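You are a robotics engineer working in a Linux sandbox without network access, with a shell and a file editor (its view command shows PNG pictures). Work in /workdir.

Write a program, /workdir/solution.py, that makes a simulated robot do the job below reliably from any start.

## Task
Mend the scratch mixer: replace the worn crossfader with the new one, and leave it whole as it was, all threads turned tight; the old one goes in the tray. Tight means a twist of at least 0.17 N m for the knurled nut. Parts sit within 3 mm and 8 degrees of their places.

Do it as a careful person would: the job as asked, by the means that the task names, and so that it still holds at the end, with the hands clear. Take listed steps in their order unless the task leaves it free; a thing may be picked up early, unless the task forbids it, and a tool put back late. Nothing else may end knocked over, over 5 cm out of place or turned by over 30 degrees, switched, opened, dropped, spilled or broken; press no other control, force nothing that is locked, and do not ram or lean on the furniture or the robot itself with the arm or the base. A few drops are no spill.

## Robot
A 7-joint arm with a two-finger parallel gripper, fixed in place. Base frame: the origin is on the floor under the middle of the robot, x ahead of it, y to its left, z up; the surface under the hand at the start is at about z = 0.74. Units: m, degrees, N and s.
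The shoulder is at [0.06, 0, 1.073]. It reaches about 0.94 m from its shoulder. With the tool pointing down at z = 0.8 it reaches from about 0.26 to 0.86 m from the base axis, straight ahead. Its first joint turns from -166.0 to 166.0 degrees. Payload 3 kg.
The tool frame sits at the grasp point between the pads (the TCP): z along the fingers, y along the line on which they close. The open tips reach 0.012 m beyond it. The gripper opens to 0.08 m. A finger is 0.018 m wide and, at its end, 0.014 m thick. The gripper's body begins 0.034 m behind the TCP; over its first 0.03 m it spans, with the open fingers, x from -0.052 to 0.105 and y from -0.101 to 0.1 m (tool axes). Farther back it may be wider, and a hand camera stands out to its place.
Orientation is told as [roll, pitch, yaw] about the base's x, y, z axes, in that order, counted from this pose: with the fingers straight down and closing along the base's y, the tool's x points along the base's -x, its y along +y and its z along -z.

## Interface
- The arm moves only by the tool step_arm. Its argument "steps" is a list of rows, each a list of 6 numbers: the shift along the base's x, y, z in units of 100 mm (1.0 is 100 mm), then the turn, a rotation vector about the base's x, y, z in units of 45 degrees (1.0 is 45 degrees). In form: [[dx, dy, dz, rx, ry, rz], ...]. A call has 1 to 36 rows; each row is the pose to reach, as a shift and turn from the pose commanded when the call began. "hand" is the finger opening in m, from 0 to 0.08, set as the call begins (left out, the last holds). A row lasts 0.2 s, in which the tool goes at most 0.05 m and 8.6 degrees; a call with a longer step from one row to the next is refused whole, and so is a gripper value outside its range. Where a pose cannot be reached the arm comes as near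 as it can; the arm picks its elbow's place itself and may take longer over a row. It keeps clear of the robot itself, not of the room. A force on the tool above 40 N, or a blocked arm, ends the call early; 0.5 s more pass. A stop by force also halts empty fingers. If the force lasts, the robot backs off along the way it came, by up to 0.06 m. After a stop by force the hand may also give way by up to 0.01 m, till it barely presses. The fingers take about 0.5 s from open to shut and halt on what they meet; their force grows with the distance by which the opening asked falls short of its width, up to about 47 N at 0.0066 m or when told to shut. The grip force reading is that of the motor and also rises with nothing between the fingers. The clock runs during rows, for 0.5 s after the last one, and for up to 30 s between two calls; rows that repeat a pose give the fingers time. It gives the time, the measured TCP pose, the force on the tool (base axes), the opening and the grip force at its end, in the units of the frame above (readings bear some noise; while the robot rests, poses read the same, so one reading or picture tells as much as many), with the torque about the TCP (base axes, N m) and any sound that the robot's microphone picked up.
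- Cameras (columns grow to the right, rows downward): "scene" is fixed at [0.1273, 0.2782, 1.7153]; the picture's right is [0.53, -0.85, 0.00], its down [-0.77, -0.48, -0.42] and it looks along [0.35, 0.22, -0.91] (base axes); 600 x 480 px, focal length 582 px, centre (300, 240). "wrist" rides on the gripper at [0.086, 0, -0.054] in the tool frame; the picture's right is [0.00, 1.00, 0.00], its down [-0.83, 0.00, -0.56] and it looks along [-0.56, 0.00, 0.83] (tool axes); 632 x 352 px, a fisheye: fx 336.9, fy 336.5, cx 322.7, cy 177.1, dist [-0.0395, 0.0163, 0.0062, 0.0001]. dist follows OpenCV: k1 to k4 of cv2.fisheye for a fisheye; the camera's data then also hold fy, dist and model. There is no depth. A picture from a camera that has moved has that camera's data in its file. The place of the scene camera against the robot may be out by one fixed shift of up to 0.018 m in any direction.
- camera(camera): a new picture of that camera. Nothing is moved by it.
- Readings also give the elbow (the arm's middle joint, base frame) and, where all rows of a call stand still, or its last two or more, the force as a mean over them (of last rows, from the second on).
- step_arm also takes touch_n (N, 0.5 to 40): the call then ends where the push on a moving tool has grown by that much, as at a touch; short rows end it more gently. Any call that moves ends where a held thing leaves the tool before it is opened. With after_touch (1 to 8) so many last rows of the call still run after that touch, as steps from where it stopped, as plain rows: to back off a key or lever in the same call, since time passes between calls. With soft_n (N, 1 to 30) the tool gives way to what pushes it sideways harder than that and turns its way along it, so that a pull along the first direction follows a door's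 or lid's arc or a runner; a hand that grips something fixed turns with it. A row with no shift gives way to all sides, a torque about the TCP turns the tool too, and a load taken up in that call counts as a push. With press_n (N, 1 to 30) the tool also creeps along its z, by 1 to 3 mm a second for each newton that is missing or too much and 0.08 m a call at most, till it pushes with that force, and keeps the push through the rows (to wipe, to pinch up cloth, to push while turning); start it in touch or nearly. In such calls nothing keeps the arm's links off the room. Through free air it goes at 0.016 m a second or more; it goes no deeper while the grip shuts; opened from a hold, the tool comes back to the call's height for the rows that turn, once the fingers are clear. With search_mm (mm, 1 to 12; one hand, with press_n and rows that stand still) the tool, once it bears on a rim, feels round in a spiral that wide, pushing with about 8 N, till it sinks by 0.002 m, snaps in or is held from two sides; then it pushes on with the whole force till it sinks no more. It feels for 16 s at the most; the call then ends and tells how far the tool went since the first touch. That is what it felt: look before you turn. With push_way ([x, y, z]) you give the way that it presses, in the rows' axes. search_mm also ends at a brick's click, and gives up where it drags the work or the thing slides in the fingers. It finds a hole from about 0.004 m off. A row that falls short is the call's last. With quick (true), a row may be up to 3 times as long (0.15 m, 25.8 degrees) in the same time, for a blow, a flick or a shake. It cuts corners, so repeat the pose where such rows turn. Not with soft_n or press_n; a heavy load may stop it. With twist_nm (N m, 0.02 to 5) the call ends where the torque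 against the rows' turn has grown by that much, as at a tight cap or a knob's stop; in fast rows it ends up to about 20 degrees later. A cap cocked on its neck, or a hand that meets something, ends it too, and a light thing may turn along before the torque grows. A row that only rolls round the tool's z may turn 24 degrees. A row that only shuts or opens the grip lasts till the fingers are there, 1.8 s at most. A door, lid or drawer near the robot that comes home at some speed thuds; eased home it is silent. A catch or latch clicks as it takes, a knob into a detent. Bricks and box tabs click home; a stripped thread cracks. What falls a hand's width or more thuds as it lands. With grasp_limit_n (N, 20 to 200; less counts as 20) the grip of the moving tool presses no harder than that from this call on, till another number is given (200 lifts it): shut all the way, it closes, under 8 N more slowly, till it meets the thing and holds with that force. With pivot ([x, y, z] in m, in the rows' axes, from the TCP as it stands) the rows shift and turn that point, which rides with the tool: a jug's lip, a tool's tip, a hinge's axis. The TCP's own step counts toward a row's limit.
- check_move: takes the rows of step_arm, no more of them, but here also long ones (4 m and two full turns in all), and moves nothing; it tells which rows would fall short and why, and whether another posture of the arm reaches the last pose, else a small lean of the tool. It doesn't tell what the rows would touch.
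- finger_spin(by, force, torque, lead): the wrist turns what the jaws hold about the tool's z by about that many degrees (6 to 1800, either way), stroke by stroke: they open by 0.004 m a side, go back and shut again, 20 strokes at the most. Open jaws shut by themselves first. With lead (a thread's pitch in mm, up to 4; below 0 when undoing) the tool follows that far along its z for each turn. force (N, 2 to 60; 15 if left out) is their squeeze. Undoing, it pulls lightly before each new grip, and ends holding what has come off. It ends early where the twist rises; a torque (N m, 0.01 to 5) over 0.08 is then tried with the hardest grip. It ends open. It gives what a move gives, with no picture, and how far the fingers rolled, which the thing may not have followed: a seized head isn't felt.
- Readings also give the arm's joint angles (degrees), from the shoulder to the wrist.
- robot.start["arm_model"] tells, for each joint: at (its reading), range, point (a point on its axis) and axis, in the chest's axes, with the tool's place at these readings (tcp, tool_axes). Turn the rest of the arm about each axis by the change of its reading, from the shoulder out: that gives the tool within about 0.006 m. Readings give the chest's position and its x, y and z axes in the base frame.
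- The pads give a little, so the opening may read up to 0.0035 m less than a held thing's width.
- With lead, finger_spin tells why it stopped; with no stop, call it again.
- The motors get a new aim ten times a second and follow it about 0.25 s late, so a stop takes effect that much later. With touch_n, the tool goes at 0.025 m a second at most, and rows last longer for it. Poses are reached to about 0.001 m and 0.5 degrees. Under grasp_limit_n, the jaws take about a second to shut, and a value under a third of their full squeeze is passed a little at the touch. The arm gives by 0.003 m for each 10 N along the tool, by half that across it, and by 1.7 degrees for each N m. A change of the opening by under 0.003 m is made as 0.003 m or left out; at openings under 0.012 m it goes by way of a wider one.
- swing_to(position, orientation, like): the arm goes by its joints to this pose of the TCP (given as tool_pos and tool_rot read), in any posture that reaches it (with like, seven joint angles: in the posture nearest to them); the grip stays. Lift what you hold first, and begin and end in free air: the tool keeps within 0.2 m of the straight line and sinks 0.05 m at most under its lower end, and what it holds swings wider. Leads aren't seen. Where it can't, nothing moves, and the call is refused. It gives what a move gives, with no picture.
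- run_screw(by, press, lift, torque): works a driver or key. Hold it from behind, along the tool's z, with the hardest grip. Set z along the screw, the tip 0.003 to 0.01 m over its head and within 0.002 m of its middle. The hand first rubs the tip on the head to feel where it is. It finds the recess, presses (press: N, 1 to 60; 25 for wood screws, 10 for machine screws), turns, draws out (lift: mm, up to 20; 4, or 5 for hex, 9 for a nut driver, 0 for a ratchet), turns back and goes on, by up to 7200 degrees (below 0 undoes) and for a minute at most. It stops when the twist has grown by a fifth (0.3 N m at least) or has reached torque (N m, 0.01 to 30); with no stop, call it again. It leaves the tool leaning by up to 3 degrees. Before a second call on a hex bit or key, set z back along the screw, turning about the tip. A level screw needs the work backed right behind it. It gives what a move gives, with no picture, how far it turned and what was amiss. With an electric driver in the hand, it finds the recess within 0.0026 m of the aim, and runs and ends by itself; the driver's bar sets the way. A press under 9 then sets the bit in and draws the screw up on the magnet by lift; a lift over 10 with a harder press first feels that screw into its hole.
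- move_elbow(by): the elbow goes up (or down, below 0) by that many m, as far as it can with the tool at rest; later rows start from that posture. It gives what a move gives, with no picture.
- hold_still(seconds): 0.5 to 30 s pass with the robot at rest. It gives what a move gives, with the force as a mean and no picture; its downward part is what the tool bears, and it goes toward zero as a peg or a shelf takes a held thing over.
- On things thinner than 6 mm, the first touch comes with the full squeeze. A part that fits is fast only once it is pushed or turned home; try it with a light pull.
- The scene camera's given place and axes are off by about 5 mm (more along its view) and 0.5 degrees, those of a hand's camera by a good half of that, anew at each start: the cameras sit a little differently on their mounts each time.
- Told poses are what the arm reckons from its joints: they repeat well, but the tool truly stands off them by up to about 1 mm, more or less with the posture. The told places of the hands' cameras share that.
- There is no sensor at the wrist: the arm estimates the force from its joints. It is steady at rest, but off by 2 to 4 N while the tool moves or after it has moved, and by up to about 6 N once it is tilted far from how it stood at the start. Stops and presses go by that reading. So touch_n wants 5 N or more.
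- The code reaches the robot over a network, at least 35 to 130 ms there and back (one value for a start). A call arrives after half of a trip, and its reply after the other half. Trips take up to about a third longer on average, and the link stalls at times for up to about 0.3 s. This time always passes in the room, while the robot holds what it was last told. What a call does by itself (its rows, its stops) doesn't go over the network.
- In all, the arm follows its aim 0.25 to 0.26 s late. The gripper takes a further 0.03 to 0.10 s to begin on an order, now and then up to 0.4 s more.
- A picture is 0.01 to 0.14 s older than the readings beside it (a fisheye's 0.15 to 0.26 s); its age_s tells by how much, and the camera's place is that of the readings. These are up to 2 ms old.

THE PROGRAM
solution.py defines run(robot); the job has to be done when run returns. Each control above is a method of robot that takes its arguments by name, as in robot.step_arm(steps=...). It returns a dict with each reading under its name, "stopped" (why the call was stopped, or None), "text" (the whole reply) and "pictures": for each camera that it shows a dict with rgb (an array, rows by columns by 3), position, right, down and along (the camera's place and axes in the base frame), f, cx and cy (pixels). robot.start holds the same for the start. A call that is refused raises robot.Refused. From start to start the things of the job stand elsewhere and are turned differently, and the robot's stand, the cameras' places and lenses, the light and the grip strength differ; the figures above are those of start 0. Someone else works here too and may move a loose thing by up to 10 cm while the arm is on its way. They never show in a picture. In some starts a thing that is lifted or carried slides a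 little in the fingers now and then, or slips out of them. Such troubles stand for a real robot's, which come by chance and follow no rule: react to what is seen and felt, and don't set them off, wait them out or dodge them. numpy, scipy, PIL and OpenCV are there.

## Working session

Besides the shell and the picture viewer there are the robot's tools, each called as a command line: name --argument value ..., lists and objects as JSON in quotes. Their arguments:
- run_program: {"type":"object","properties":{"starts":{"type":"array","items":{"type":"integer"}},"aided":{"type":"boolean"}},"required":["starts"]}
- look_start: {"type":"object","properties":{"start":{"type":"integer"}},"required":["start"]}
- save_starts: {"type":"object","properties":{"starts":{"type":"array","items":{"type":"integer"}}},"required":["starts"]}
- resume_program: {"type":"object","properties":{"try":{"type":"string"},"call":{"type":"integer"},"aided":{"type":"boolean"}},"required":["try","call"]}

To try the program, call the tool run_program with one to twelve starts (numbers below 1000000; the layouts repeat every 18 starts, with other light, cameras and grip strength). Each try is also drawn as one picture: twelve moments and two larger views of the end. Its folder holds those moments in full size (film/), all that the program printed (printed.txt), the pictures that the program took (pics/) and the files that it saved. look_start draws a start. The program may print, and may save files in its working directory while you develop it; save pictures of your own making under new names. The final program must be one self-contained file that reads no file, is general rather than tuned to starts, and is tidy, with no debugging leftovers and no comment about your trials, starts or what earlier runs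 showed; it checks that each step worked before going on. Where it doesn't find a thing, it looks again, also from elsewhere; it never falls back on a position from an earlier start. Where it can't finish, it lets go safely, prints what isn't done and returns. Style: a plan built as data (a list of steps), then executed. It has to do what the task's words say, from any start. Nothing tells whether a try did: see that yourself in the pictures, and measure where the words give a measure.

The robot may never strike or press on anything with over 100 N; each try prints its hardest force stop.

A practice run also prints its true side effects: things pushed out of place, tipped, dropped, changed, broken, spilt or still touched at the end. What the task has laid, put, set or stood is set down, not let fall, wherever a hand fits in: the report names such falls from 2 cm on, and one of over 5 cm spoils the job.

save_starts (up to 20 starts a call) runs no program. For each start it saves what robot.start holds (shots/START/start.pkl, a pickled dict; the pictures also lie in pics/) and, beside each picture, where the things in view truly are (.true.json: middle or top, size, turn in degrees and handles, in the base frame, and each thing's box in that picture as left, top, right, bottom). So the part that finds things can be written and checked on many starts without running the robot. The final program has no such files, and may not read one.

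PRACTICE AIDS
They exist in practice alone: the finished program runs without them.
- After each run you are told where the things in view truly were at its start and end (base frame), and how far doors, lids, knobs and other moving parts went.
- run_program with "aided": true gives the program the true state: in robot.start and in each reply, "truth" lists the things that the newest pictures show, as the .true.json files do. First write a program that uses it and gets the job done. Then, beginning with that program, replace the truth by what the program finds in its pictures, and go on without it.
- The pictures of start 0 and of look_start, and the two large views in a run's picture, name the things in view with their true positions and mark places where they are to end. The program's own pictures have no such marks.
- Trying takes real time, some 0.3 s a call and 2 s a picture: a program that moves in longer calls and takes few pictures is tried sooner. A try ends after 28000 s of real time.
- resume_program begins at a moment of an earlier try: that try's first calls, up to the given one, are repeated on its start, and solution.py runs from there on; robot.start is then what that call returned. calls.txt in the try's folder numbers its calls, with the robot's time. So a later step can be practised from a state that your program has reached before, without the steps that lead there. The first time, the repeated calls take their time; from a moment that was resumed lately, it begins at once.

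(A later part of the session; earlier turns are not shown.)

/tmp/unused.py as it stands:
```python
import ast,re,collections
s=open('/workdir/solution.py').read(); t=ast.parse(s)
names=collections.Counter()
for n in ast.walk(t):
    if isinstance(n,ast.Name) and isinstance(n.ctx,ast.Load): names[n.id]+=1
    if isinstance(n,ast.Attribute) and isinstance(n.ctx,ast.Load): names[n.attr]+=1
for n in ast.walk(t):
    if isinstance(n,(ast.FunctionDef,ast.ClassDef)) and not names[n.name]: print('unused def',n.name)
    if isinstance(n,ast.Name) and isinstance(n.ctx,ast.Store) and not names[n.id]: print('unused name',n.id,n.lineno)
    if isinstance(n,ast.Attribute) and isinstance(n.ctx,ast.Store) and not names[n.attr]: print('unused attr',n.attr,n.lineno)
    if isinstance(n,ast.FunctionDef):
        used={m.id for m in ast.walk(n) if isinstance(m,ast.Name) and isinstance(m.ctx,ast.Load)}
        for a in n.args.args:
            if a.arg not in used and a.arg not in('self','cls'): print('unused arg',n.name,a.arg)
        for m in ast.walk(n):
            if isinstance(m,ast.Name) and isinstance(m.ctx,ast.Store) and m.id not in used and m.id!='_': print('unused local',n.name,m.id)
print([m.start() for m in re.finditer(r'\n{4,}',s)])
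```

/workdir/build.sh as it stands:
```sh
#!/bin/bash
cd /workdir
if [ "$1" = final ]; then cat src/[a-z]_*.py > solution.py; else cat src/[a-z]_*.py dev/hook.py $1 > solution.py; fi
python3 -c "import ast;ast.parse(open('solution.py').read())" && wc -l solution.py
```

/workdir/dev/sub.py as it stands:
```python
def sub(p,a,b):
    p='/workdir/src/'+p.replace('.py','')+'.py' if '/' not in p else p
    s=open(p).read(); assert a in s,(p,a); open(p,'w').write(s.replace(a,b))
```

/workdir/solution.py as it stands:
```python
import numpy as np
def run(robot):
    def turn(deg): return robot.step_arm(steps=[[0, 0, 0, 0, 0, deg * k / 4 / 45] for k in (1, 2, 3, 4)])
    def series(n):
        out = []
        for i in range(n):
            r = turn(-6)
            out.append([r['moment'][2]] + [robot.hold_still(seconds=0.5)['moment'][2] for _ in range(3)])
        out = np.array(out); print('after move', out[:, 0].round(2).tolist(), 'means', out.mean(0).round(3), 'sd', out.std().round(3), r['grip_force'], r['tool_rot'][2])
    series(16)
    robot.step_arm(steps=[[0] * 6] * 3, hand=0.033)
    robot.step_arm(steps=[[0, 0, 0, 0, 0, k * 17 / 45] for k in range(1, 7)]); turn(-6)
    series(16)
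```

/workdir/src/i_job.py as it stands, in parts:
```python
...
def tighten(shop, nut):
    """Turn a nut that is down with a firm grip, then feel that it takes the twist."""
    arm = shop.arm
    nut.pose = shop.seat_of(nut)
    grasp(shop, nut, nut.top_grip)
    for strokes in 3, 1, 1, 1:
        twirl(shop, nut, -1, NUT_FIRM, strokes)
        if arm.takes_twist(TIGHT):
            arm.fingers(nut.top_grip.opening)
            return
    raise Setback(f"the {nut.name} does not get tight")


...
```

```bash
cd /workdir && cat > /tmp/e.py <<'E'
exec(open('/workdir/dev/sub.py').read())
sub('i_job','''    for strokes in 3, 1, 1, 1:
''','''    for strokes in 3, 1, 1, 1, 1, 1:
''')
E
python3 /tmp/e.py && ./build.sh final && awk 'length>100' solution.py; python3 /tmp/unused.py; python3 -m pyflakes solution.py 2>/dev/null; grep -n -i -E "truth|pickle|open\(|trial|start [0-9]|debug|log\(" solution.py | grep -v "np.log"; grep -n "#" solution.py | grep -v -- "-----" | cut -c1-140; cp solution.py old/final_045.py
```

```text
1676 solution.py
unused def run
unused def __init__
unused def __init__
unused def __init__
unused def __init__
unused def __init__
unused def __init__
unused name _ 1476
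unused name _ 514
unused name _ 1193
unused name _ 1213
unused name _ 1326
unused name _ 335
unused name _ 567
unused name _ 642
unused name _ 820
unused name _ 1115
unused name _ 1273
unused name _ 1449
unused name _ 548
unused name _ 820
unused name _ 1216
unused name _ 1243
unused name _ 1402
unused name _ 1221
unused name _ 1674
[]
503:            trials = [seen_at(view, shape.points[chosen], state + 0.01 * leeway * np.eye(12)[i])
506:            slopes.append(100 * ((np.array(trials) - base) * normals).sum(2).T)
191:# The mixer's other faders and knobs, which look much like the cap and are to be left alone.
257:# Log colours are told as lightness, greenness and warmth, counted from those of the table.
271:# What a loose part can lie on, by its colour: the table, the tray, the mixer and the cover.
394:    # Steel looks grey only where it faces up; its sides mirror what is around.
589:BUMP = 4.0  # the cost of a pose in which the hand would meet something
695:MIDDLE_YAW = 45  # the middle of the last joint's range, counted from the outward direction
696:TWISTED = 70  # how far the upper arm may wind before the arm's posture is set anew
902:# A grip: the tool's pose in the part's frame, the part's width, the opening before, the force,
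903:# the tilt in which the part is put down with it, and a cost that ranks it among the others.
905:# A rest: a tilt, the turns in which it looks unlike, the grips from above that move the part,
906:# and the leaning grip that tips it toward standing upright.
908:# A fit: the part's pose on the mixer, how far above that it first meets it, and its push.
1029:# Tool places and yaws in the mixer's frame from which the hand camera's mounting is worked out.
1032:NEAREST, FARTHEST = 0.3, 0.95  # the distances from the robot between which things are sought
1033:EXPECTED, UNLIKELY = 0.07, -0.1  # added to the score of a pose that is as expected, or askew
1466:STROKE = 125  # a stroke of the wrist goes this far to either side of its middle
1467:STROKES = 10  # enough for the length of a stud's thread
1468:PITCH, THREAD = 0.0008, 0.005  # of the studs, and how far a nut travels on them
1469:NUT_FREE, NUT_LIGHT, NUT_FIRM = 0.033, 0.022, 0.016  # openings of the fingers
1470:TIGHT = 0.3  # N m; well over what the task asks, as the arm's sense of twist is rough
```

```bash
cd /workdir && sed -i 's/\btrials\b/probes/g' src/c_eye.py && ./build.sh final && cp solution.py old/final_045.py && md5sum solution.py
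```

```text
1676 solution.py
0ec635226e8c298c4b70678eb2d3768a  solution.py
```

run_program --starts '[1000,1001,1002,1003,1004,1005,1006,1007,1008,1009,1010,1011]'

```text
start 1000: the program ran to its end; ended at 664 s after 365 calls; force stops 0; side effects: none; picture: runs/045_start1000/film.png
truly, at the start (base frame, m): scratch mixer middle [0.73, -0.12, 0.781], turned -134.0 degrees; fader cover middle [0.674, -0.068, 0.804], turned -134.0 degrees; fader cap middle [0.674, -0.068, 0.824], turned -134.0 degrees; new crossfader middle [0.636, -0.324, 0.751], turned 162.0 degrees; knurled nut middle [0.71, -0.031, 0.82], turned -134.0 degrees; knurled nut middle [0.639, -0.105, 0.82], turned -134.0 degrees; worn crossfader middle [0.674, -0.068, 0.805], turned -134.0 degrees; scrap tray top [0.82, 0.049, 0.744], turned -128.0 degrees; spare part holder middle [0.562, -0.194, 0.747], turned -135.0 degrees; scratch mixer channel two fader middle [0.723, -0.17, 0.801], slid to 0.036 (shut 0.0, open 0.045); scratch mixer channel one fader middle [0.778, -0.112, 0.801], slid to 0.036 (shut 0.0, open 0.045); scratch mixer channel two gain knob middle [0.745, -0.223, 0.803], turned to 0.0 degrees (shut -140.0, open 140.0); scratch mixer channel one gain knob middle [0.833, -0.13, 0.803], turned to 0.0 degrees (shut -140.0, open 140.0); speaker driver middle [0.371, -0.315, 0.748], turned -135.0 degrees; tray middle [0.82, 0.049, 0.752], turned -128.0 degrees
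truly, at the end (base frame, m): scratch mixer middle [0.728, -0.12, 0.781], turned -133.0 degrees; fader cover middle [0.673, -0.068, 0.804], turned -133.0 degrees; fader cap middle [0.672, -0.068, 0.823], turned -133.0 degrees; new crossfader middle [0.672, -0.068, 0.805], turned -133.0 degrees; knurled nut middle [0.707, -0.031, 0.82], turned 150.0 degrees; knurled nut middle [0.637, -0.105, 0.82], turned -163.0 degrees; worn crossfader middle [0.819, 0.05, 0.764], turned -90.0 degrees; scrap tray top [0.821, 0.049, 0.744], turned -128.0 degrees; spare part holder middle [0.562, -0.194, 0.747], turned -135.0 degrees; speaker driver middle [0.371, -0.315, 0.748], turned -135.0 degrees
truly, parts that move: scratch mixer channel two fader slides from 0 (shut) to 45 (open) mm: 36 at the start, 36 to 36 on the way, 36 at the end; scratch mixer channel one fader slides from 0 (shut) to 45 (open) mm: 36 at the start, 36 to 36 on the way, 36 at the end; scratch mixer channel two gain knob turns from -140 (shut) to 140 (open) degrees: 0 at the start, 0 to 0 on the way, 0 at the end; scratch mixer channel one gain knob turns from -140 (shut) to 140 (open) degrees: 0 at the start, 0 to 0 on the way, 0 at the end
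Done: the new fader is in, the mixer is whole and the worn fader is in the tray.

start 1001: the program ran to its end; ended at 681 s after 366 calls; force stops 0; side effects: none; picture: runs/045_start1001/film.png
truly, at the start (base frame, m): scratch mixer middle [0.594, 0.395, 0.781], turned -97.0 degrees; fader cover middle [0.519, 0.405, 0.804], turned -97.0 degrees; fader cap middle [0.519, 0.405, 0.824], turned -97.0 degrees; new crossfader middle [0.724, 0.216, 0.751], turned 178.0 degrees; knurled nut middle [0.526, 0.456, 0.82], turned -97.0 degrees; knurled nut middle [0.512, 0.355, 0.82], turned -97.0 degrees; worn crossfader middle [0.519, 0.405, 0.805], turned -97.0 degrees; scrap tray top [0.618, 0.605, 0.744], turned -99.0 degrees; scratch mixer channel one fader middle [0.629, 0.431, 0.801], slid to 0.036 (shut 0.0, open 0.045); scratch mixer channel two fader middle [0.618, 0.352, 0.801], slid to 0.036 (shut 0.0, open 0.045); scratch mixer channel one gain knob middle [0.684, 0.448, 0.803], turned to 0.0 degrees (shut -140.0, open 140.0); scratch mixer channel two gain knob middle [0.667, 0.321, 0.803], turned to 0.0 degrees (shut -140.0, open 140.0); tray middle [0.618, 0.605, 0.752], turned -99.0 degrees
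truly, at the end (base frame, m): scratch mixer middle [0.594, 0.397, 0.781], turned -98.0 degrees; fader cover middle [0.52, 0.408, 0.804], turned -98.0 degrees; fader cap middle [0.519, 0.408, 0.823], turned -98.0 degrees; new crossfader middle [0.519, 0.408, 0.805], turned -98.0 degrees; knurled nut middle [0.527, 0.458, 0.82], turned -167.0 degrees; knurled nut middle [0.512, 0.357, 0.82], turned -163.0 degrees; worn crossfader middle [0.615, 0.604, 0.759], turned -45.0 degrees; scrap tray top [0.618, 0.606, 0.744], turned -99.0 degrees; scratch mixer channel two fader middle [0.618, 0.353, 0.801], slid to 0.036 (shut 0.0, open 0.045)
truly, parts that move: scratch mixer channel one fader slides from 0 (shut) to 45 (open) mm: 36 at the start, 36 to 36 on the way, 36 at the end; scratch mixer channel two fader slides from 0 (shut) to 45 (open) mm: 36 at the start, 36 to 36 on the way, 36 at the end; scratch mixer channel one gain knob turns from -140 (shut) to 140 (open) degrees: 0 at the start, 0 to 0 on the way, -0 at the end; scratch mixer channel two gain knob turns from -140 (shut) to 140 (open) degrees: 0 at the start, 0 to 0 on the way, -0 at the end
Done: the new fader is in, the mixer is whole and the worn fader is in the tray.

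start 1002: the program ran to its end; ended at 1315 s after 719 calls; force stops 0; side effects: none; picture: runs/045_start1002/film.png
truly, at the start (base frame, m): scratch mixer middle [0.474, 0.456, 0.781], turned -76.0 degrees; fader cover middle [0.4, 0.438, 0.804], turned -76.0 degrees; fader cap middle [0.4, 0.438, 0.824], turned -76.0 degrees; new crossfader middle [0.393, 0.242, 0.751], turned -145.0 degrees; knurled nut middle [0.388, 0.488, 0.82], turned -76.0 degrees; knurled nut middle [0.412, 0.388, 0.82], turned -76.0 degrees; worn crossfader middle [0.4, 0.438, 0.805], turned -76.0 degrees; scrap tray top [0.502, 0.661, 0.744], turned -88.0 degrees; speaker driver middle [0.435, 0.04, 0.748], turned -90.0 degrees; grille cap middle [0.53, 0.04, 0.75], turned -90.0 degrees; felt ring middle [0.435, -0.04, 0.749], turned -90.0 degrees; ear cup middle [0.555, -0.091, 0.753], turned -90.0 degrees; ear pad middle [0.625, 0.035, 0.749], turned -90.0 degrees; spare part holder middle [0.485, 0.26, 0.747], turned -90.0 degrees; handle stem middle [0.476, -0.278, 0.757], turned -25.0 degrees; foam grip middle [0.42, -0.28, 0.76], turned -177.0 degrees
truly, at the end (base frame, m): scratch mixer middle [0.473, 0.455, 0.781], turned -76.0 degrees; fader cover middle [0.4, 0.437, 0.804], turned -76.0 degrees; fader cap middle [0.439, 0.145, 0.749], turned -30.0 degrees; new crossfader middle [0.399, 0.437, 0.805], turned -76.0 degrees; knurled nut middle [0.387, 0.487, 0.82], turned -128.0 degrees; knurled nut middle [0.5, 0.29, 0.762], turned -54.0 degrees; worn crossfader middle [0.519, 0.649, 0.755], turned -135.0 degrees; scrap tray top [0.502, 0.662, 0.744], turned -88.0 degrees; grille cap middle [0.53, 0.04, 0.75], turned -90.0 degrees; speaker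 driver middle [0.435, 0.04, 0.748], turned -90.0 degrees; felt ring middle [0.435, -0.04, 0.749], turned -90.0 degrees; ear cup middle [0.555, -0.091, 0.753], turned -90.0 degrees; ear pad middle [0.625, 0.035, 0.749], turned -90.0 degrees; spare part holder middle [0.485, 0.26, 0.747], turned -90.0 degrees; handle stem middle [0.476, -0.278, 0.757], turned -25.0 degrees; leaflet middle [0.824, -0.13, 0.873], turned -90.0 degrees
truly, parts that move: scratch mixer channel two fader slides from 0 (shut) to 45 (open) mm: 36 at the start, 36 to 36 on the way, 36 at the end; scratch mixer channel one fader slides from 0 (shut) to 45 (open) mm: 36 at the start, 36 to 36 on the way, 36 at the end; scratch mixer channel two gain knob turns from -140 (shut) to 140 (open) degrees: 0 at the start, 0 to 0 on the way, -0 at the end; scratch mixer channel one gain knob turns from -140 (shut) to 140 (open) degrees: 0 at the start, 0 to 0 on the way, -0 at the end
stand the new fader up: the fingers missed the new fader
do the right nut up tight: the right nut slipped out of the fingers
do the right nut up tight: the right nut is not to be found
do the right nut up tight: the right nut is no longer where it was
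do the right nut up tight: the right nut is no longer where it was
do the right nut up tight: the right nut is no longer where it was
do the right nut up tight: the right nut is not to be found
do the right nut up tight: the right nut is no longer where it was
do the right nut up tight: the right nut is no longer where it was
do the right nut up tight: the right nut is no longer where it was
do the right nut up tight: the right nut is not to be found
Not done: do the right nut up tight; push the cap on; take the hand away

start 1003: the program ran to its end; ended at 736 s after 403 calls; force stops 0; side effects: none; picture: runs/045_start1003/film.png
truly, at the start (base frame, m): scratch mixer middle [0.676, 0.358, 0.781], turned -84.0 degrees; fader cover middle [0.6, 0.35, 0.804], turned -84.0 degrees; fader cap middle [0.6, 0.35, 0.824], turned -84.0 degrees; new crossfader middle [0.68, 0.113, 0.751], turned 26.0 degrees; knurled nut middle [0.595, 0.401, 0.82], turned -84.0 degrees; knurled nut middle [0.605, 0.3, 0.82], turned -84.0 degrees; worn crossfader middle [0.6, 0.35, 0.805], turned -84.0 degrees; scrap tray top [0.64, 0.564, 0.744], turned -86.0 degrees; speaker driver middle [0.585, -0.06, 0.748], turned -90.0 degrees; scratch mixer channel two fader middle [0.709, 0.321, 0.801], slid to 0.036 (shut 0.0, open 0.045); spare part holder middle [0.756, 0.146, 0.747], turned -122.0 degrees; grille cap middle [0.68, -0.06, 0.75], turned -90.0 degrees; scratch mixer channel two gain knob middle [0.764, 0.303, 0.803], turned to 0.0 degrees (shut -140.0, open 140.0); felt ring middle [0.585, -0.14, 0.749], turned -90.0 degrees; scratch mixer channel one fader middle [0.701, 0.401, 0.801], slid to 0.036 (shut 0.0, open 0.045); ear pad middle [0.775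, -0.065, 0.749], turned -90.0 degrees
truly, at the end (base frame, m): scratch mixer middle [0.673, 0.356, 0.781], turned -84.0 degrees; fader cover middle [0.597, 0.348, 0.804], turned -83.0 degrees; fader cap middle [0.597, 0.348, 0.824], turned -84.0 degrees; knurled nut middle [0.591, 0.398, 0.82], turned -147.0 degrees; knurled nut middle [0.603, 0.297, 0.82], turned -85.0 degrees; worn crossfader middle [0.643, 0.555, 0.764], turned -135.0 degrees; scrap tray top [0.64, 0.564, 0.744], turned -86.0 degrees
truly, parts that move: scratch mixer channel two fader slides from 0 (shut) to 45 (open) mm: 36 at the start, 36 to 36 on the way, 36 at the end; scratch mixer channel two gain knob turns from -140 (shut) to 140 (open) degrees: 0 at the start, 0 to 0 on the way, 0 at the end; scratch mixer channel one fader slides from 0 (shut) to 45 (open) mm: 36 at the start, 36 to 36 on the way, 36 at the end; scratch mixer channel one gain knob turns from -140 (shut) to 140 (open) degrees: 0 at the start, 0 to 0 on the way, 0 at the end
Done: the new fader is in, the mixer is whole and the worn fader is in the tray.

start 1004: the program ran to its end; ended at 775 s after 412 calls; force stops 0; side effects: none; picture: runs/045_start1004/film.png
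truly, at the start (base frame, m): scratch mixer middle [0.631, 0.406, 0.781], turned -82.0 degrees; fader cover middle [0.556, 0.396, 0.804], turned -82.0 degrees; fader cap middle [0.556, 0.396, 0.824], turned -82.0 degrees; new crossfader middle [0.635, 0.124, 0.751], turned 91.0 degrees; knurled nut middle [0.549, 0.446, 0.82], turned -82.0 degrees; knurled nut middle [0.563, 0.345, 0.82], turned -82.0 degrees; worn crossfader middle [0.556, 0.396, 0.805], turned -82.0 degrees; scrap tray top [0.548, 0.631, 0.744], turned -94.0 degrees
truly, at the end (base frame, m): scratch mixer middle [0.627, 0.406, 0.781], turned -83.0 degrees; fader cover middle [0.552, 0.398, 0.804], turned -83.0 degrees; fader cap middle [0.552, 0.397, 0.823], turned -83.0 degrees; new crossfader middle [0.552, 0.397, 0.805], turned -83.0 degrees; knurled nut middle [0.545, 0.448, 0.82], turned -109.0 degrees; knurled nut middle [0.558, 0.346, 0.82], turned -103.0 degrees; worn crossfader middle [0.541, 0.61, 0.759], turned -59.0 degrees; scrap tray top [0.549, 0.632, 0.744], turned -94.0 degrees; spare part holder middle [0.585, 0.21, 0.747], turned -90.0 degrees
truly, parts that move: scratch mixer channel one fader slides from 0 (shut) to 45 (open) mm: 36 at the start, 36 to 36 on the way, 36 at the end; scratch mixer channel two fader slides from 0 (shut) to 45 (open) mm: 36 at the start, 36 to 36 on the way, 36 at the end; scratch mixer channel one gain knob turns from -140 (shut) to 140 (open) degrees: 0 at the start, 0 to 0 on the way, -0 at the end; scratch mixer channel two gain knob turns from -140 (shut) to 140 (open) degrees: 0 at the start, 0 to 0 on the way, -0 at the end
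push the cap on: the cap is no longer where it was
Done: the new fader is in, the mixer is whole and the worn fader is in the tray.

start 1005: the program ran to its end; ended at 676 s after 368 calls; force stops 0; side effects: none; picture: runs/045_start1005/film.png
truly, at the start (base frame, m): scratch mixer middle [0.613, 0.358, 0.781], turned -102.0 degrees; fader cover middle [0.538, 0.374, 0.804], turned -102.0 degrees; fader cap middle [0.538, 0.374, 0.824], turned -102.0 degrees; new crossfader middle [0.619, 0.056, 0.751], turned -115.0 degrees; knurled nut middle [0.549, 0.424, 0.82], turned -102.0 degrees; knurled nut middle [0.527, 0.325, 0.82], turned -102.0 degrees; worn crossfader middle [0.538, 0.374, 0.805], turned -102.0 degrees; scrap tray top [0.671, 0.56, 0.744], turned -93.0 degrees; scratch mixer channel two fader middle [0.633, 0.313, 0.801], slid to 0.036 (shut 0.0, open 0.045); scratch mixer channel two gain knob middle [0.679, 0.278, 0.803], turned to 0.0 degrees (shut -140.0, open 140.0); scratch mixer channel one fader middle [0.65, 0.391, 0.801], slid to 0.036 (shut 0.0, open 0.045); spare part holder middle [0.635, 0.16, 0.747], turned -90.0 degrees; scratch mixer channel one gain knob middle [0.706, 0.403, 0.803], turned to 0.0 degrees (shut -140.0, open 140.0); speaker driver middle [0.585, -0.06, 0.748], turned -90.0 degrees
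truly, at the end (base frame, m): scratch mixer middle [0.609, 0.356, 0.781], turned -102.0 degrees; fader cover middle [0.536, 0.372, 0.804], turned -102.0 degrees; fader cap middle [0.535, 0.372, 0.823], turned -102.0 degrees; new crossfader middle [0.535, 0.371, 0.805], turned -102.0 degrees; knurled nut middle [0.546, 0.421, 0.82], turned -164.0 degrees; knurled nut middle [0.525, 0.322, 0.82], turned -95.0 degrees; worn crossfader middle [0.686, 0.544, 0.755], turned 40.0 degrees; scrap tray top [0.672, 0.56, 0.744], turned -93.0 degrees; scratch mixer channel two fader middle [0.63, 0.311, 0.801], slid to 0.036 (shut 0.0, open 0.045)
truly, parts that move: scratch mixer channel two fader slides from 0 (shut) to 45 (open) mm: 36 at the start, 36 to 36 on the way, 36 at the end; scratch mixer channel two gain knob turns from -140 (shut) to 140 (open) degrees: 0 at the start, 0 to 0 on the way, -0 at the end; scratch mixer channel one fader slides from 0 (shut) to 45 (open) mm: 36 at the start, 36 to 36 on the way, 36 at the end; scratch mixer channel one gain knob turns from -140 (shut) to 140 (open) degrees: 0 at the start, 0 to 0 on the way, -0 at the end
Done: the new fader is in, the mixer is whole and the worn fader is in the tray.

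start 1006: the program ran to its end; ended at 692 s after 384 calls; force stops 0; side effects: none; picture: runs/045_start1006/film.png
truly, at the start (base frame, m): scratch mixer middle [0.531, 0.298, 0.781], turned -89.0 degrees; fader cover middle [0.455, 0.298, 0.804], turned -89.0 degrees; fader cap middle [0.455, 0.298, 0.824], turned -89.0 degrees; new crossfader middle [0.49, 0.023, 0.751], turned 180.0 degrees; knurled nut middle [0.455, 0.348, 0.82], turned -89.0 degrees; knurled nut middle [0.456, 0.247, 0.82], turned -89.0 degrees; worn crossfader middle [0.455, 0.298, 0.805], turned -89.0 degrees; scrap tray top [0.48, 0.522, 0.744], turned -90.0 degrees; scratch mixer channel one fader middle [0.56, 0.339, 0.801], slid to 0.036 (shut 0.0, open 0.045); scratch mixer channel two fader middle [0.561, 0.259, 0.801], slid to 0.036 (shut 0.0, open 0.045); tray middle [0.48, 0.522, 0.752], turned -90.0 degrees
truly, at the end (base frame, m): scratch mixer middle [0.529, 0.295, 0.781], turned -89.0 degrees; fader cover middle [0.454, 0.293, 0.804], turned -89.0 degrees; fader cap middle [0.453, 0.294, 0.823], turned -89.0 degrees; new crossfader middle [0.453, 0.294, 0.805], turned -89.0 degrees; knurled nut middle [0.452, 0.344, 0.82], turned -133.0 degrees; knurled nut middle [0.454, 0.242, 0.82], turned -127.0 degrees; worn crossfader middle [0.481, 0.513, 0.764], turned -135.0 degrees; scrap tray top [0.48, 0.522, 0.744], turned -90.0 degrees; scratch mixer channel two fader middle [0.559, 0.256, 0.801], slid to 0.036 (shut 0.0, open 0.045); scratch mixer channel one fader middle [0.558, 0.336, 0.801], slid to 0.036 (shut 0.0, open 0.045); scratch mixer channel two gain knob middle [0.612, 0.233, 0.803], turned to 0.0 degrees (shut -140.0, open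 140.0); scratch mixer channel one gain knob middle [0.609, 0.361, 0.803], turned to 0.0 degrees (shut -140.0, open 140.0); spare part holder middle [0.585, 0.11, 0.747], turned -90.0 degrees
truly, parts that move: scratch mixer channel one fader slides from 0 (shut) to 45 (open) mm: 36 at the start, 36 to 36 on the way, 36 at the end; scratch mixer channel two fader slides from 0 (shut) to 45 (open) mm: 36 at the start, 36 to 36 on the way, 36 at the end; scratch mixer channel two gain knob turns from -140 (shut) to 140 (open) degrees: 0 at the start, 0 to 0 on the way, 0 at the end; scratch mixer channel one gain knob turns from -140 (shut) to 140 (open) degrees: 0 at the start, 0 to 0 on the way, 0 at the end
Done: the new fader is in, the mixer is whole and the worn fader is in the tray.

start 1007: the program ran to its end; ended at 709 s after 391 calls; force stops 0; side effects: none; picture: runs/045_start1007/film.png
truly, at the start (base frame, m): scratch mixer middle [0.491, 0.415, 0.781], turned -101.0 degrees; fader cover middle [0.416, 0.429, 0.804], turned -101.0 degrees; fader cap middle [0.416, 0.429, 0.824], turned -101.0 degrees; new crossfader middle [0.602, 0.229, 0.751], turned 63.0 degrees; knurled nut middle [0.426, 0.479, 0.82], turned -101.0 degrees; knurled nut middle [0.407, 0.379, 0.82], turned -101.0 degrees; worn crossfader middle [0.416, 0.429, 0.805], turned -101.0 degrees; scrap tray top [0.483, 0.625, 0.744], turned -102.0 degrees; scratch mixer channel two fader middle [0.513, 0.371, 0.801], slid to 0.036 (shut 0.0, open 0.045); scratch mixer channel two gain knob middle [0.56, 0.337, 0.803], turned to 0.0 degrees (shut -140.0, open 140.0); scratch mixer channel one fader middle [0.527, 0.449, 0.801], slid to 0.036 (shut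 0.0, open 0.045); spare part holder middle [0.535, 0.21, 0.747], turned -90.0 degrees; scratch mixer channel one gain knob middle [0.583, 0.463, 0.803], turned to 0.0 degrees (shut -140.0, open 140.0); speaker driver middle [0.485, -0.01, 0.748], turned -90.0 degrees
truly, at the end (base frame, m): scratch mixer middle [0.487, 0.414, 0.781], turned -100.0 degrees; fader cover middle [0.412, 0.428, 0.804], turned -100.0 degrees; fader cap middle [0.413, 0.428, 0.823], turned -100.0 degrees; new crossfader middle [0.412, 0.428, 0.805], turned -100.0 degrees; knurled nut middle [0.421, 0.478, 0.82], turned 175.0 degrees; knurled nut middle [0.403, 0.377, 0.82], turned -176.0 degrees; worn crossfader middle [0.47, 0.603, 0.759], turned -61.0 degrees; scrap tray top [0.483, 0.626, 0.744], turned -102.0 degrees; scratch mixer channel two fader middle [0.509, 0.37, 0.801], slid to 0.036 (shut 0.0, open 0.045); scratch mixer channel two gain knob middle [0.557, 0.337, 0.803], turned to -0.0 degrees (shut -140.0, open 140.0); scratch mixer channel one fader middle [0.523, 0.448, 0.801], slid to 0.036 (shut 0.0, open 0.045); spare part holder middle [0.535, 0.21, 0.747], turned -90.0 degrees
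truly, parts that move: scratch mixer channel two fader slides from 0 (shut) to 45 (open) mm: 36 at the start, 36 to 36 on the way, 36 at the end; scratch mixer channel two gain knob turns from -140 (shut) to 140 (open) degrees: 0 at the start, 0 to 0 on the way, -0 at the end; scratch mixer channel one fader slides from 0 (shut) to 45 (open) mm: 36 at the start, 36 to 36 on the way, 36 at the end; scratch mixer channel one gain knob turns from -140 (shut) to 140 (open) degrees: 0 at the start, 0 to 0 on the way, -0 at the end
stand the new fader up: the new fader slipped out of the fingers
Done: the new fader is in, the mixer is whole and the worn fader is in the tray.

start 1008: the program ran to its end; ended at 777 s after 403 calls; force stops 0; side effects: none; picture: runs/045_start1008/film.png
truly, at the start (base frame, m): scratch mixer middle [0.443, 0.406, 0.781], turned -101.0 degrees; fader cover middle [0.369, 0.42, 0.804], turned -101.0 degrees; fader cap middle [0.369, 0.42, 0.824], turned -101.0 degrees; new crossfader middle [0.658, 0.228, 0.751], turned 13.0 degrees; knurled nut middle [0.378, 0.47, 0.82], turned -101.0 degrees; knurled nut middle [0.359, 0.37, 0.82], turned -101.0 degrees; worn crossfader middle [0.369, 0.42, 0.805], turned -101.0 degrees; scrap tray top [0.471, 0.618, 0.744], turned -100.0 degrees; scratch mixer channel two gain knob middle [0.512, 0.328, 0.803], turned to 0.0 degrees (shut -140.0, open 140.0); scratch mixer channel two fader middle [0.465, 0.361, 0.801], slid to 0.036 (shut 0.0, open 0.045); spare part holder middle [0.485, 0.21, 0.747], turned -90.0 degrees; scratch mixer channel one fader middle [0.48, 0.44, 0.801], slid to 0.036 (shut 0.0, open 0.045); scratch mixer channel one gain knob middle [0.536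, 0.454, 0.803], turned to 0.0 degrees (shut -140.0, open 140.0); speaker driver middle [0.435, -0.01, 0.748], turned -90.0 degrees; grille cap middle [0.53, -0.01, 0.75], turned -90.0 degrees
truly, at the end (base frame, m): scratch mixer middle [0.444, 0.404, 0.781], turned -100.0 degrees; fader cover middle [0.369, 0.418, 0.804], turned -100.0 degrees; fader cap middle [0.369, 0.418, 0.823], turned -100.0 degrees; new crossfader middle [0.369, 0.417, 0.805], turned -100.0 degrees; knurled nut middle [0.378, 0.468, 0.82], turned 177.0 degrees; knurled nut middle [0.36, 0.367, 0.82], turned -175.0 degrees; worn crossfader middle [0.469, 0.601, 0.764], turned -59.0 degrees; scrap tray top [0.472, 0.618, 0.744], turned -100.0 degrees; scratch mixer channel two fader middle [0.465, 0.359, 0.801], slid to 0.036 (shut 0.0, open 0.045); scratch mixer channel two gain knob middle [0.513, 0.326, 0.803], turned to 0.0 degrees (shut -140.0, open 140.0); scratch mixer channel one fader middle [0.48, 0.438, 0.801], slid to 0.036 (shut 0.0, open 0.045); spare part holder middle [0.485, 0.21, 0.747], turned -90.0 degrees; scratch mixer channel one gain knob middle [0.536, 0.452, 0.803], turned to 0.0 degrees (shut -140.0, open 140.0)
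truly, parts that move: scratch mixer channel two gain knob turns from -140 (shut) to 140 (open) degrees: 0 at the start, 0 to 0 on the way, 0 at the end; scratch mixer channel two fader slides from 0 (shut) to 45 (open) mm: 36 at the start, 36 to 36 on the way, 36 at the end; scratch mixer channel one fader slides from 0 (shut) to 45 (open) mm: 36 at the start, 36 to 36 on the way, 36 at the end; scratch mixer channel one gain knob turns from -140 (shut) to 140 (open) degrees: 0 at the start, 0 to 0 on the way, 0 at the end
Done: the new fader is in, the mixer is whole and the worn fader is in the tray.

start 1009: the program ran to its end; ended at 668 s after 365 calls; force stops 0; side effects: none; picture: runs/045_start1009/film.png
truly, at the start (base frame, m): scratch mixer middle [0.652, 0.472, 0.781], turned -85.0 degrees; fader cover middle [0.576, 0.466, 0.804], turned -85.0 degrees; fader cap middle [0.576, 0.466, 0.824], turned -85.0 degrees; new crossfader middle [0.725, 0.285, 0.751], turned -24.0 degrees; knurled nut middle [0.572, 0.517, 0.82], turned -85.0 degrees; knurled nut middle [0.581, 0.415, 0.82], turned -85.0 degrees; worn crossfader middle [0.576, 0.466, 0.805], turned -85.0 degrees; scrap tray top [0.52, 0.67, 0.744], turned -83.0 degrees; spare part holder middle [0.585, 0.26, 0.747], turned -90.0 degrees; speaker driver middle [0.535, 0.04, 0.748], turned -90.0 degrees; scratch mixer channel two fader middle [0.685, 0.435, 0.801], slid to 0.036 (shut 0.0, open 0.045); grille cap middle [0.63, 0.04, 0.75], turned -90.0 degrees; scratch mixer channel two gain knob middle [0.739, 0.415, 0.803], turned to 0.0 degrees (shut -140.0, open 140.0); scratch mixer channel one fader middle [0.678, 0.515, 0.801], slid to 0.036 (shut 0.0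, open 0.045); felt ring middle [0.535, -0.04, 0.749], turned -90.0 degrees
truly, at the end (base frame, m): scratch mixer middle [0.651, 0.473, 0.781], turned -86.0 degrees; fader cover middle [0.576, 0.469, 0.804], turned -86.0 degrees; fader cap middle [0.575, 0.468, 0.824], turned -86.0 degrees; new crossfader middle [0.575, 0.468, 0.805], turned -86.0 degrees; knurled nut middle [0.572, 0.519, 0.82], turned -144.0 degrees; knurled nut middle [0.579, 0.417, 0.82], turned -106.0 degrees; worn crossfader middle [0.53, 0.65, 0.759], turned -121.0 degrees; scrap tray top [0.52, 0.671, 0.744], turned -83.0 degrees; spare part holder middle [0.585, 0.26, 0.747], turned -90.0 degrees
truly, parts that move: scratch mixer channel two fader slides from 0 (shut) to 45 (open) mm: 36 at the start, 36 to 36 on the way, 36 at the end; scratch mixer channel two gain knob turns from -140 (shut) to 140 (open) degrees: 0 at the start, 0 to 0 on the way, -0 at the end; scratch mixer channel one fader slides from 0 (shut) to 45 (open) mm: 36 at the start, 36 to 36 on the way, 36 at the end; scratch mixer channel one gain knob turns from -140 (shut) to 140 (open) degrees: 0 at the start, 0 to 0 on the way, -0 at the end
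Done: the new fader is in, the mixer is whole and the worn fader is in the tray.

start 1010: the program ran to its end; ended at 696 s after 388 calls; force stops 0; side effects: none; picture: runs/045_start1010/film.png
truly, at the start (base frame, m): scratch mixer middle [0.687, 0.442, 0.781], turned -96.0 degrees; fader cover middle [0.612, 0.451, 0.804], turned -96.0 degrees; fader cap middle [0.612, 0.451, 0.824], turned -96.0 degrees; new crossfader middle [0.465, 0.373, 0.751], turned 172.0 degrees; knurled nut middle [0.617, 0.501, 0.82], turned -96.0 degrees; knurled nut middle [0.606, 0.4, 0.82], turned -96.0 degrees; worn crossfader middle [0.612, 0.451, 0.805], turned -96.0 degrees; scrap tray top [0.578, 0.636, 0.744], turned -96.0 degrees; speaker driver middle [0.535, 0.04, 0.748], turned -90.0 degrees; grille cap middle [0.63, 0.04, 0.75], turned -90.0 degrees; felt ring middle [0.535, -0.04, 0.749], turned -90.0 degrees; ear pad middle [0.725, 0.035, 0.749], turned -90.0 degrees; ear cup middle [0.655, -0.091, 0.753], turned -90.0 degrees; spare part holder middle [0.585, 0.26, 0.747], turned -90.0 degrees
truly, at the end (base frame, m): scratch mixer middle [0.687, 0.444, 0.781], turned -97.0 degrees; fader cover middle [0.613, 0.454, 0.804], turned -97.0 degrees; fader cap middle [0.612, 0.453, 0.823], turned -97.0 degrees; new crossfader middle [0.612, 0.453, 0.805], turned -97.0 degrees; knurled nut middle [0.618, 0.504, 0.82], turned -166.0 degrees; knurled nut middle [0.606, 0.403, 0.82], turned -147.0 degrees; worn crossfader middle [0.577, 0.627, 0.764], turned -135.0 degrees; scrap tray top [0.578, 0.636, 0.744], turned -96.0 degrees; spare part holder middle [0.585, 0.26, 0.747], turned -90.0 degrees; speaker driver middle [0.535,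 0.04, 0.748], turned -90.0 degrees
truly, parts that move: scratch mixer channel one fader slides from 0 (shut) to 45 (open) mm: 36 at the start, 36 to 36 on the way, 36 at the end; scratch mixer channel two fader slides from 0 (shut) to 45 (open) mm: 36 at the start, 36 to 36 on the way, 36 at the end; scratch mixer channel one gain knob turns from -140 (shut) to 140 (open) degrees: 0 at the start, 0 to 0 on the way, -0 at the end; scratch mixer channel two gain knob turns from -140 (shut) to 140 (open) degrees: 0 at the start, 0 to 0 on the way, -0 at the end
Done: the new fader is in, the mixer is whole and the worn fader is in the tray.

start 1011: the program ran to its end; ended at 673 s after 369 calls; force stops 0; side effects: none; picture: runs/045_start1011/film.png
truly, at the start (base frame, m): scratch mixer middle [0.68, 0.472, 0.781], turned -88.0 degrees; fader cover middle [0.604, 0.47, 0.804], turned -88.0 degrees; fader cap middle [0.604, 0.47, 0.824], turned -88.0 degrees; new crossfader middle [0.472, 0.348, 0.751], turned -81.0 degrees; knurled nut middle [0.602, 0.52, 0.82], turned -88.0 degrees; knurled nut middle [0.605, 0.419, 0.82], turned -88.0 degrees; scrap tray top [0.542, 0.658, 0.744], turned -88.0 degrees; spare part holder middle [0.585, 0.26, 0.747], turned -90.0 degrees; speaker driver middle [0.535, 0.04, 0.748], turned -90.0 degrees; grille cap middle [0.63, 0.04, 0.75], turned -90.0 degrees; felt ring middle [0.535, -0.04, 0.749], turned -90.0 degrees; scratch mixer channel two fader middle [0.71, 0.433, 0.801], slid to 0.036 (shut 0.0, open 0.045); scratch mixer channel two gain knob middle [0.764, 0.411, 0.803], turned to 0.0 degrees (shut -140.0, open 140.0); ear pad middle [0.725, 0.035, 0.749], turned -90.0 degrees
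truly, at the end (base frame, m): scratch mixer middle [0.681, 0.472, 0.781], turned -89.0 degrees; fader cover middle [0.605, 0.47, 0.804], turned -89.0 degrees; fader cap middle [0.605, 0.47, 0.824], turned -89.0 degrees; knurled nut middle [0.604, 0.521, 0.82], turned -153.0 degrees; knurled nut middle [0.606, 0.419, 0.82], turned -114.0 degrees; worn crossfader middle [0.546, 0.65, 0.764], turned -136.0 degrees; scrap tray top [0.542, 0.658, 0.744], turned -88.0 degrees; spare part holder middle [0.585, 0.26, 0.747], turned -90.0 degrees
truly, parts that move: scratch mixer channel two fader slides from 0 (shut) to 45 (open) mm: 36 at the start, 36 to 36 on the way, 36 at the end; scratch mixer channel two gain knob turns from -140 (shut) to 140 (open) degrees: 0 at the start, 0 to 0 on the way, 0 at the end; scratch mixer channel one fader slides from 0 (shut) to 45 (open) mm: 36 at the start, 36 to 36 on the way, 36 at the end; scratch mixer channel one gain knob turns from -140 (shut) to 140 (open) degrees: 0 at the start, 0 to 0 on the way, 0 at the end
Done: the new fader is in, the mixer is whole and the worn fader is in the tray.
```

```bash
cd /workdir && cp -r src old/src_045 && ls runs/045_start1002 && ls runs/045_start1002/pics | sed -n '1,400p' | grep png | tr '\n' ' ' | cut -c1-2400
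```

```text
calls.txt
film
film.png
pics
printed.txt
solution.py
000_scene.png 000_wrist.png 001_scene.png 003_wrist.png 006_wrist.png 008_wrist.png 010_wrist.png 012_wrist.png 017_wrist.png 020_wrist.png 022_wrist.png 030_wrist.png 032_wrist.png 035_wrist.png 038_wrist.png 042_wrist.png 046_wrist.png 050_wrist.png 054_wrist.png 057_wrist.png 061_wrist.png 064_wrist.png 068_wrist.png 072_wrist.png 075_wrist.png 079_wrist.png 081_wrist.png 091_wrist.png 097_wrist.png 099_wrist.png 137_wrist.png 142_wrist.png 145_wrist.png 149_wrist.png 157_wrist.png 161_wrist.png 165_wrist.png 170_wrist.png 175_wrist.png 178_wrist.png 184_wrist.png 188_wrist.png 193_wrist.png 197_wrist.png 202_wrist.png 204_wrist.png 238_wrist.png 244_wrist.png 246_wrist.png 254_wrist.png 260_wrist.png 262_wrist.png 270_wrist.png 273_wrist.png 281_wrist.png 284_wrist.png 287_wrist.png 291_wrist.png 294_wrist.png 303_wrist.png 306_wrist.png 309_wrist.png 314_wrist.png 317_wrist.png 324_wrist.png 327_wrist.png 330_wrist.png 335_wrist.png 338_wrist.png 366_wrist.png 383_wrist.png 386_wrist.png 389_wrist.png 394_wrist.png 401_wrist.png 404_wrist.png 407_wrist.png 410_wrist.png 413_wrist.png 416_wrist.png 419_wrist.png 422_wrist.png 424_wrist.png 427_wrist.png 429_wrist.png 433_wrist.png 436_wrist.png 440_wrist.png 443_wrist.png 445_wrist.png 448_wrist.png 451_wrist.png 455_wrist.png 458_wrist.png 461_wrist.png 464_wrist.png 468_wrist.png 471_wrist.png 474_wrist.png 476_wrist.png 479_wrist.png 482_wrist.png 486_wrist.png 489_wrist.png 493_wrist.png 496_wrist.png 501_wrist.png 504_wrist.png 507_wrist.png 510_wrist.png 513_wrist.png 516_wrist.png 519_wrist.png 523_wrist.png 525_wrist.png 528_wrist.png 531_wrist.png 534_wrist.png 539_wrist.png 542_wrist.png 545_wrist.png 548_wrist.png 551_wrist.png 555_wrist.png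 558_wrist.png 563_wrist.png 566_wrist.png 569_wrist.png 572_wrist.png 575_wrist.png 578_wrist.png 581_wrist.png 585_wrist.png 587_wrist.png 590_wrist.png 593_wrist.png 597_wrist.png 599_wrist.png 603_wrist.png 606_wrist.png 609_wrist.png 612_wrist.png 615_wrist.png 618_wrist.png 622_wrist.png 625_wrist.png 628_wrist.png 631_wrist.png 634_wrist.png 637_wrist.png 640_wrist.png 643_wrist.png 646_wrist.png 649_wrist.png 651_wrist.png 654_wrist.png 657_wrist.png 658_wrist.png 663_wrist.png 666_wrist.png 669_wrist.png 672_wrist.png 675_wrist.png 679_wrist.png 682_wrist.png 684_wrist.png 687_wrist.png 690_wrist.png 692_wrist.png 695_wrist.png 698_wrist.png 701_wr
```

View /workdir/runs/045_start1002/film.png

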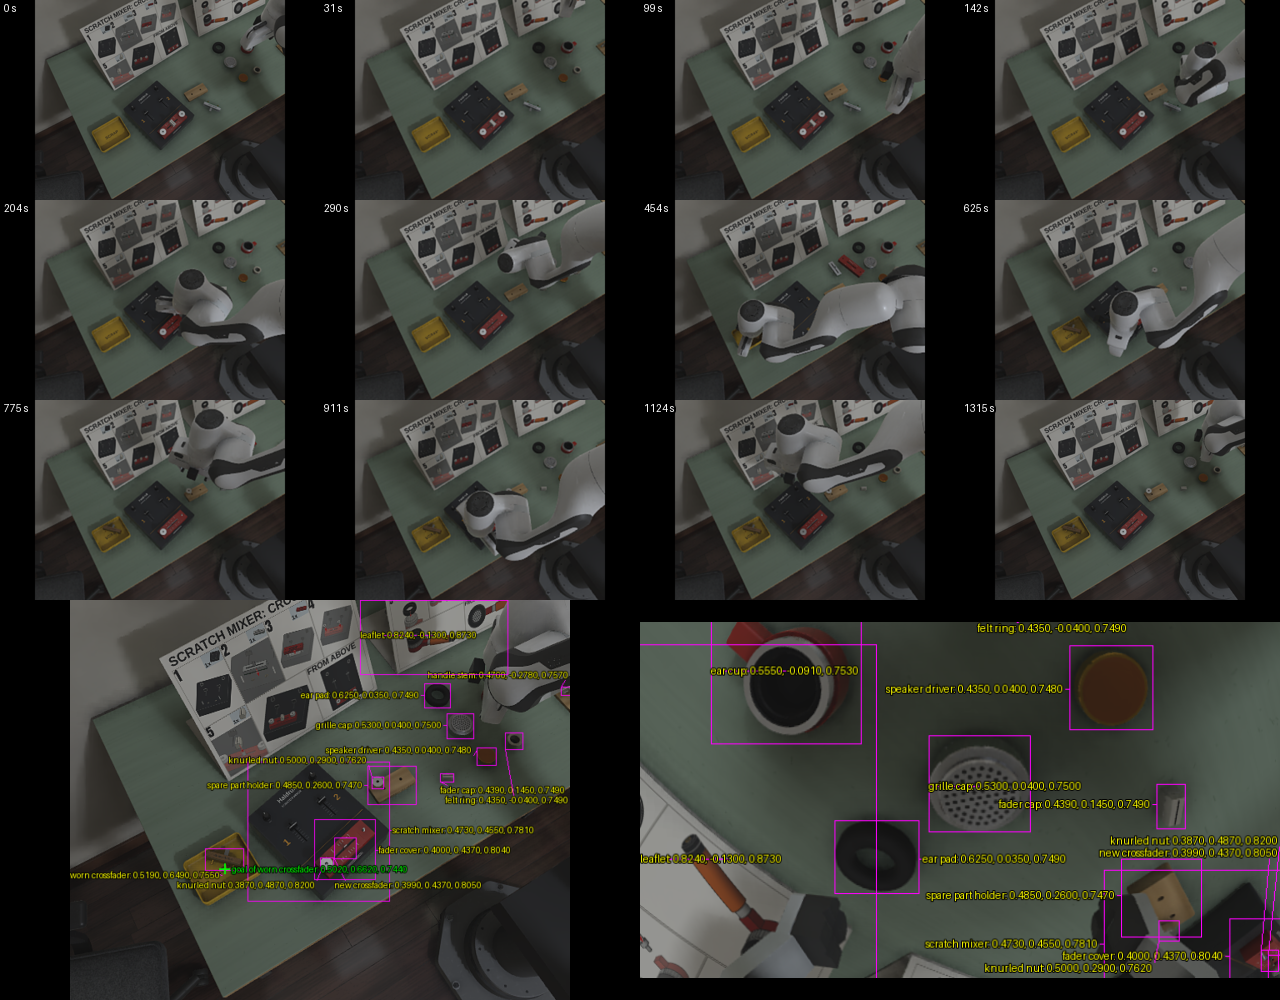

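```bash
cd /workdir && ./build.sh
```

```text
1748 solution.py
```

run_program --starts '[1002]' --aided true

```text
start 1002: the program ran to its end; ended at 1212 s after 692 calls; force stops 0; side effects: none; picture: runs/046_start1002/film.png
truly, at the start (base frame, m): scratch mixer middle [0.474, 0.456, 0.781], turned -76.0 degrees; fader cover middle [0.4, 0.438, 0.804], turned -76.0 degrees; fader cap middle [0.4, 0.438, 0.824], turned -76.0 degrees; new crossfader middle [0.393, 0.242, 0.751], turned -145.0 degrees; knurled nut middle [0.388, 0.488, 0.82], turned -76.0 degrees; knurled nut middle [0.412, 0.388, 0.82], turned -76.0 degrees; worn crossfader middle [0.4, 0.438, 0.805], turned -76.0 degrees; scrap tray top [0.502, 0.661, 0.744], turned -88.0 degrees; speaker driver middle [0.435, 0.04, 0.748], turned -90.0 degrees; grille cap middle [0.53, 0.04, 0.75], turned -90.0 degrees; felt ring middle [0.435, -0.04, 0.749], turned -90.0 degrees; ear cup middle [0.555, -0.091, 0.753], turned -90.0 degrees; ear pad middle [0.625, 0.035, 0.749], turned -90.0 degrees; spare part holder middle [0.485, 0.26, 0.747], turned -90.0 degrees; handle stem middle [0.476, -0.278, 0.757], turned -25.0 degrees; foam grip middle [0.42, -0.28, 0.76], turned -177.0 degrees
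truly, at the end (base frame, m): scratch mixer middle [0.473, 0.454, 0.781], turned -76.0 degrees; fader cover middle [0.399, 0.437, 0.804], turned -76.0 degrees; fader cap middle [0.399, 0.437, 0.823], turned -76.0 degrees; new crossfader middle [0.399, 0.437, 0.805], turned -76.0 degrees; knurled nut middle [0.387, 0.486, 0.82], turned -135.0 degrees; knurled nut middle [0.411, 0.387, 0.82], turned -123.0 degrees; worn crossfader middle [0.517, 0.647, 0.755], turned -136.0 degrees; scrap tray top [0.503, 0.662, 0.744], turned -88.0 degrees; scratch mixer channel two fader middle [0.511, 0.423, 0.801], slid to 0.036 (shut 0.0, open 0.045); spare part holder middle [0.485, 0.259, 0.747], turned -90.0 degrees; scratch mixer channel one fader middle [0.492, 0.5, 0.801], slid to 0.036 (shut 0.0, open 0.045); scratch mixer channel two gain knob middle [0.568, 0.412, 0.803], turned to 0.0 degrees (shut -140.0, open 140.0)
truly, parts that move: scratch mixer channel two fader slides from 0 (shut) to 45 (open) mm: 36 at the start, 36 to 36 on the way, 36 at the end; scratch mixer channel one fader slides from 0 (shut) to 45 (open) mm: 36 at the start, 36 to 36 on the way, 36 at the end; scratch mixer channel two gain knob turns from -140 (shut) to 140 (open) degrees: 0 at the start, 0 to 0 on the way, 0 at the end; scratch mixer channel one gain knob turns from -140 (shut) to 140 (open) degrees: 0 at the start, 0 to 0 on the way, 0 at the end
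untwist 20 [91.8, -22.2, -81.4, 117.2, -24.0, 68.0, -122.4]
undo the right nut: the right nut slipped out of the fingers
undo the right nut: the fingers met something on their way to the right nut
undo the right nut: the right nut slipped out of the fingers
undo the right nut: the right nut does not stay upright
untwist 327 [-44.4, 7.5, 77.3, 153.7, -17.0, 25.7, -28.7]
stand the new fader up: the new fader slipped out of the fingers
stand the new fader up: the arm did not get where it was sent
stand the new fader up: the arm did not get where it was sent
put the cover back: the cover is no longer where it was
Done: the new fader is in, the mixer is whole and the worn fader is in the tray.
t=1212 calls=692 cpu=131
```

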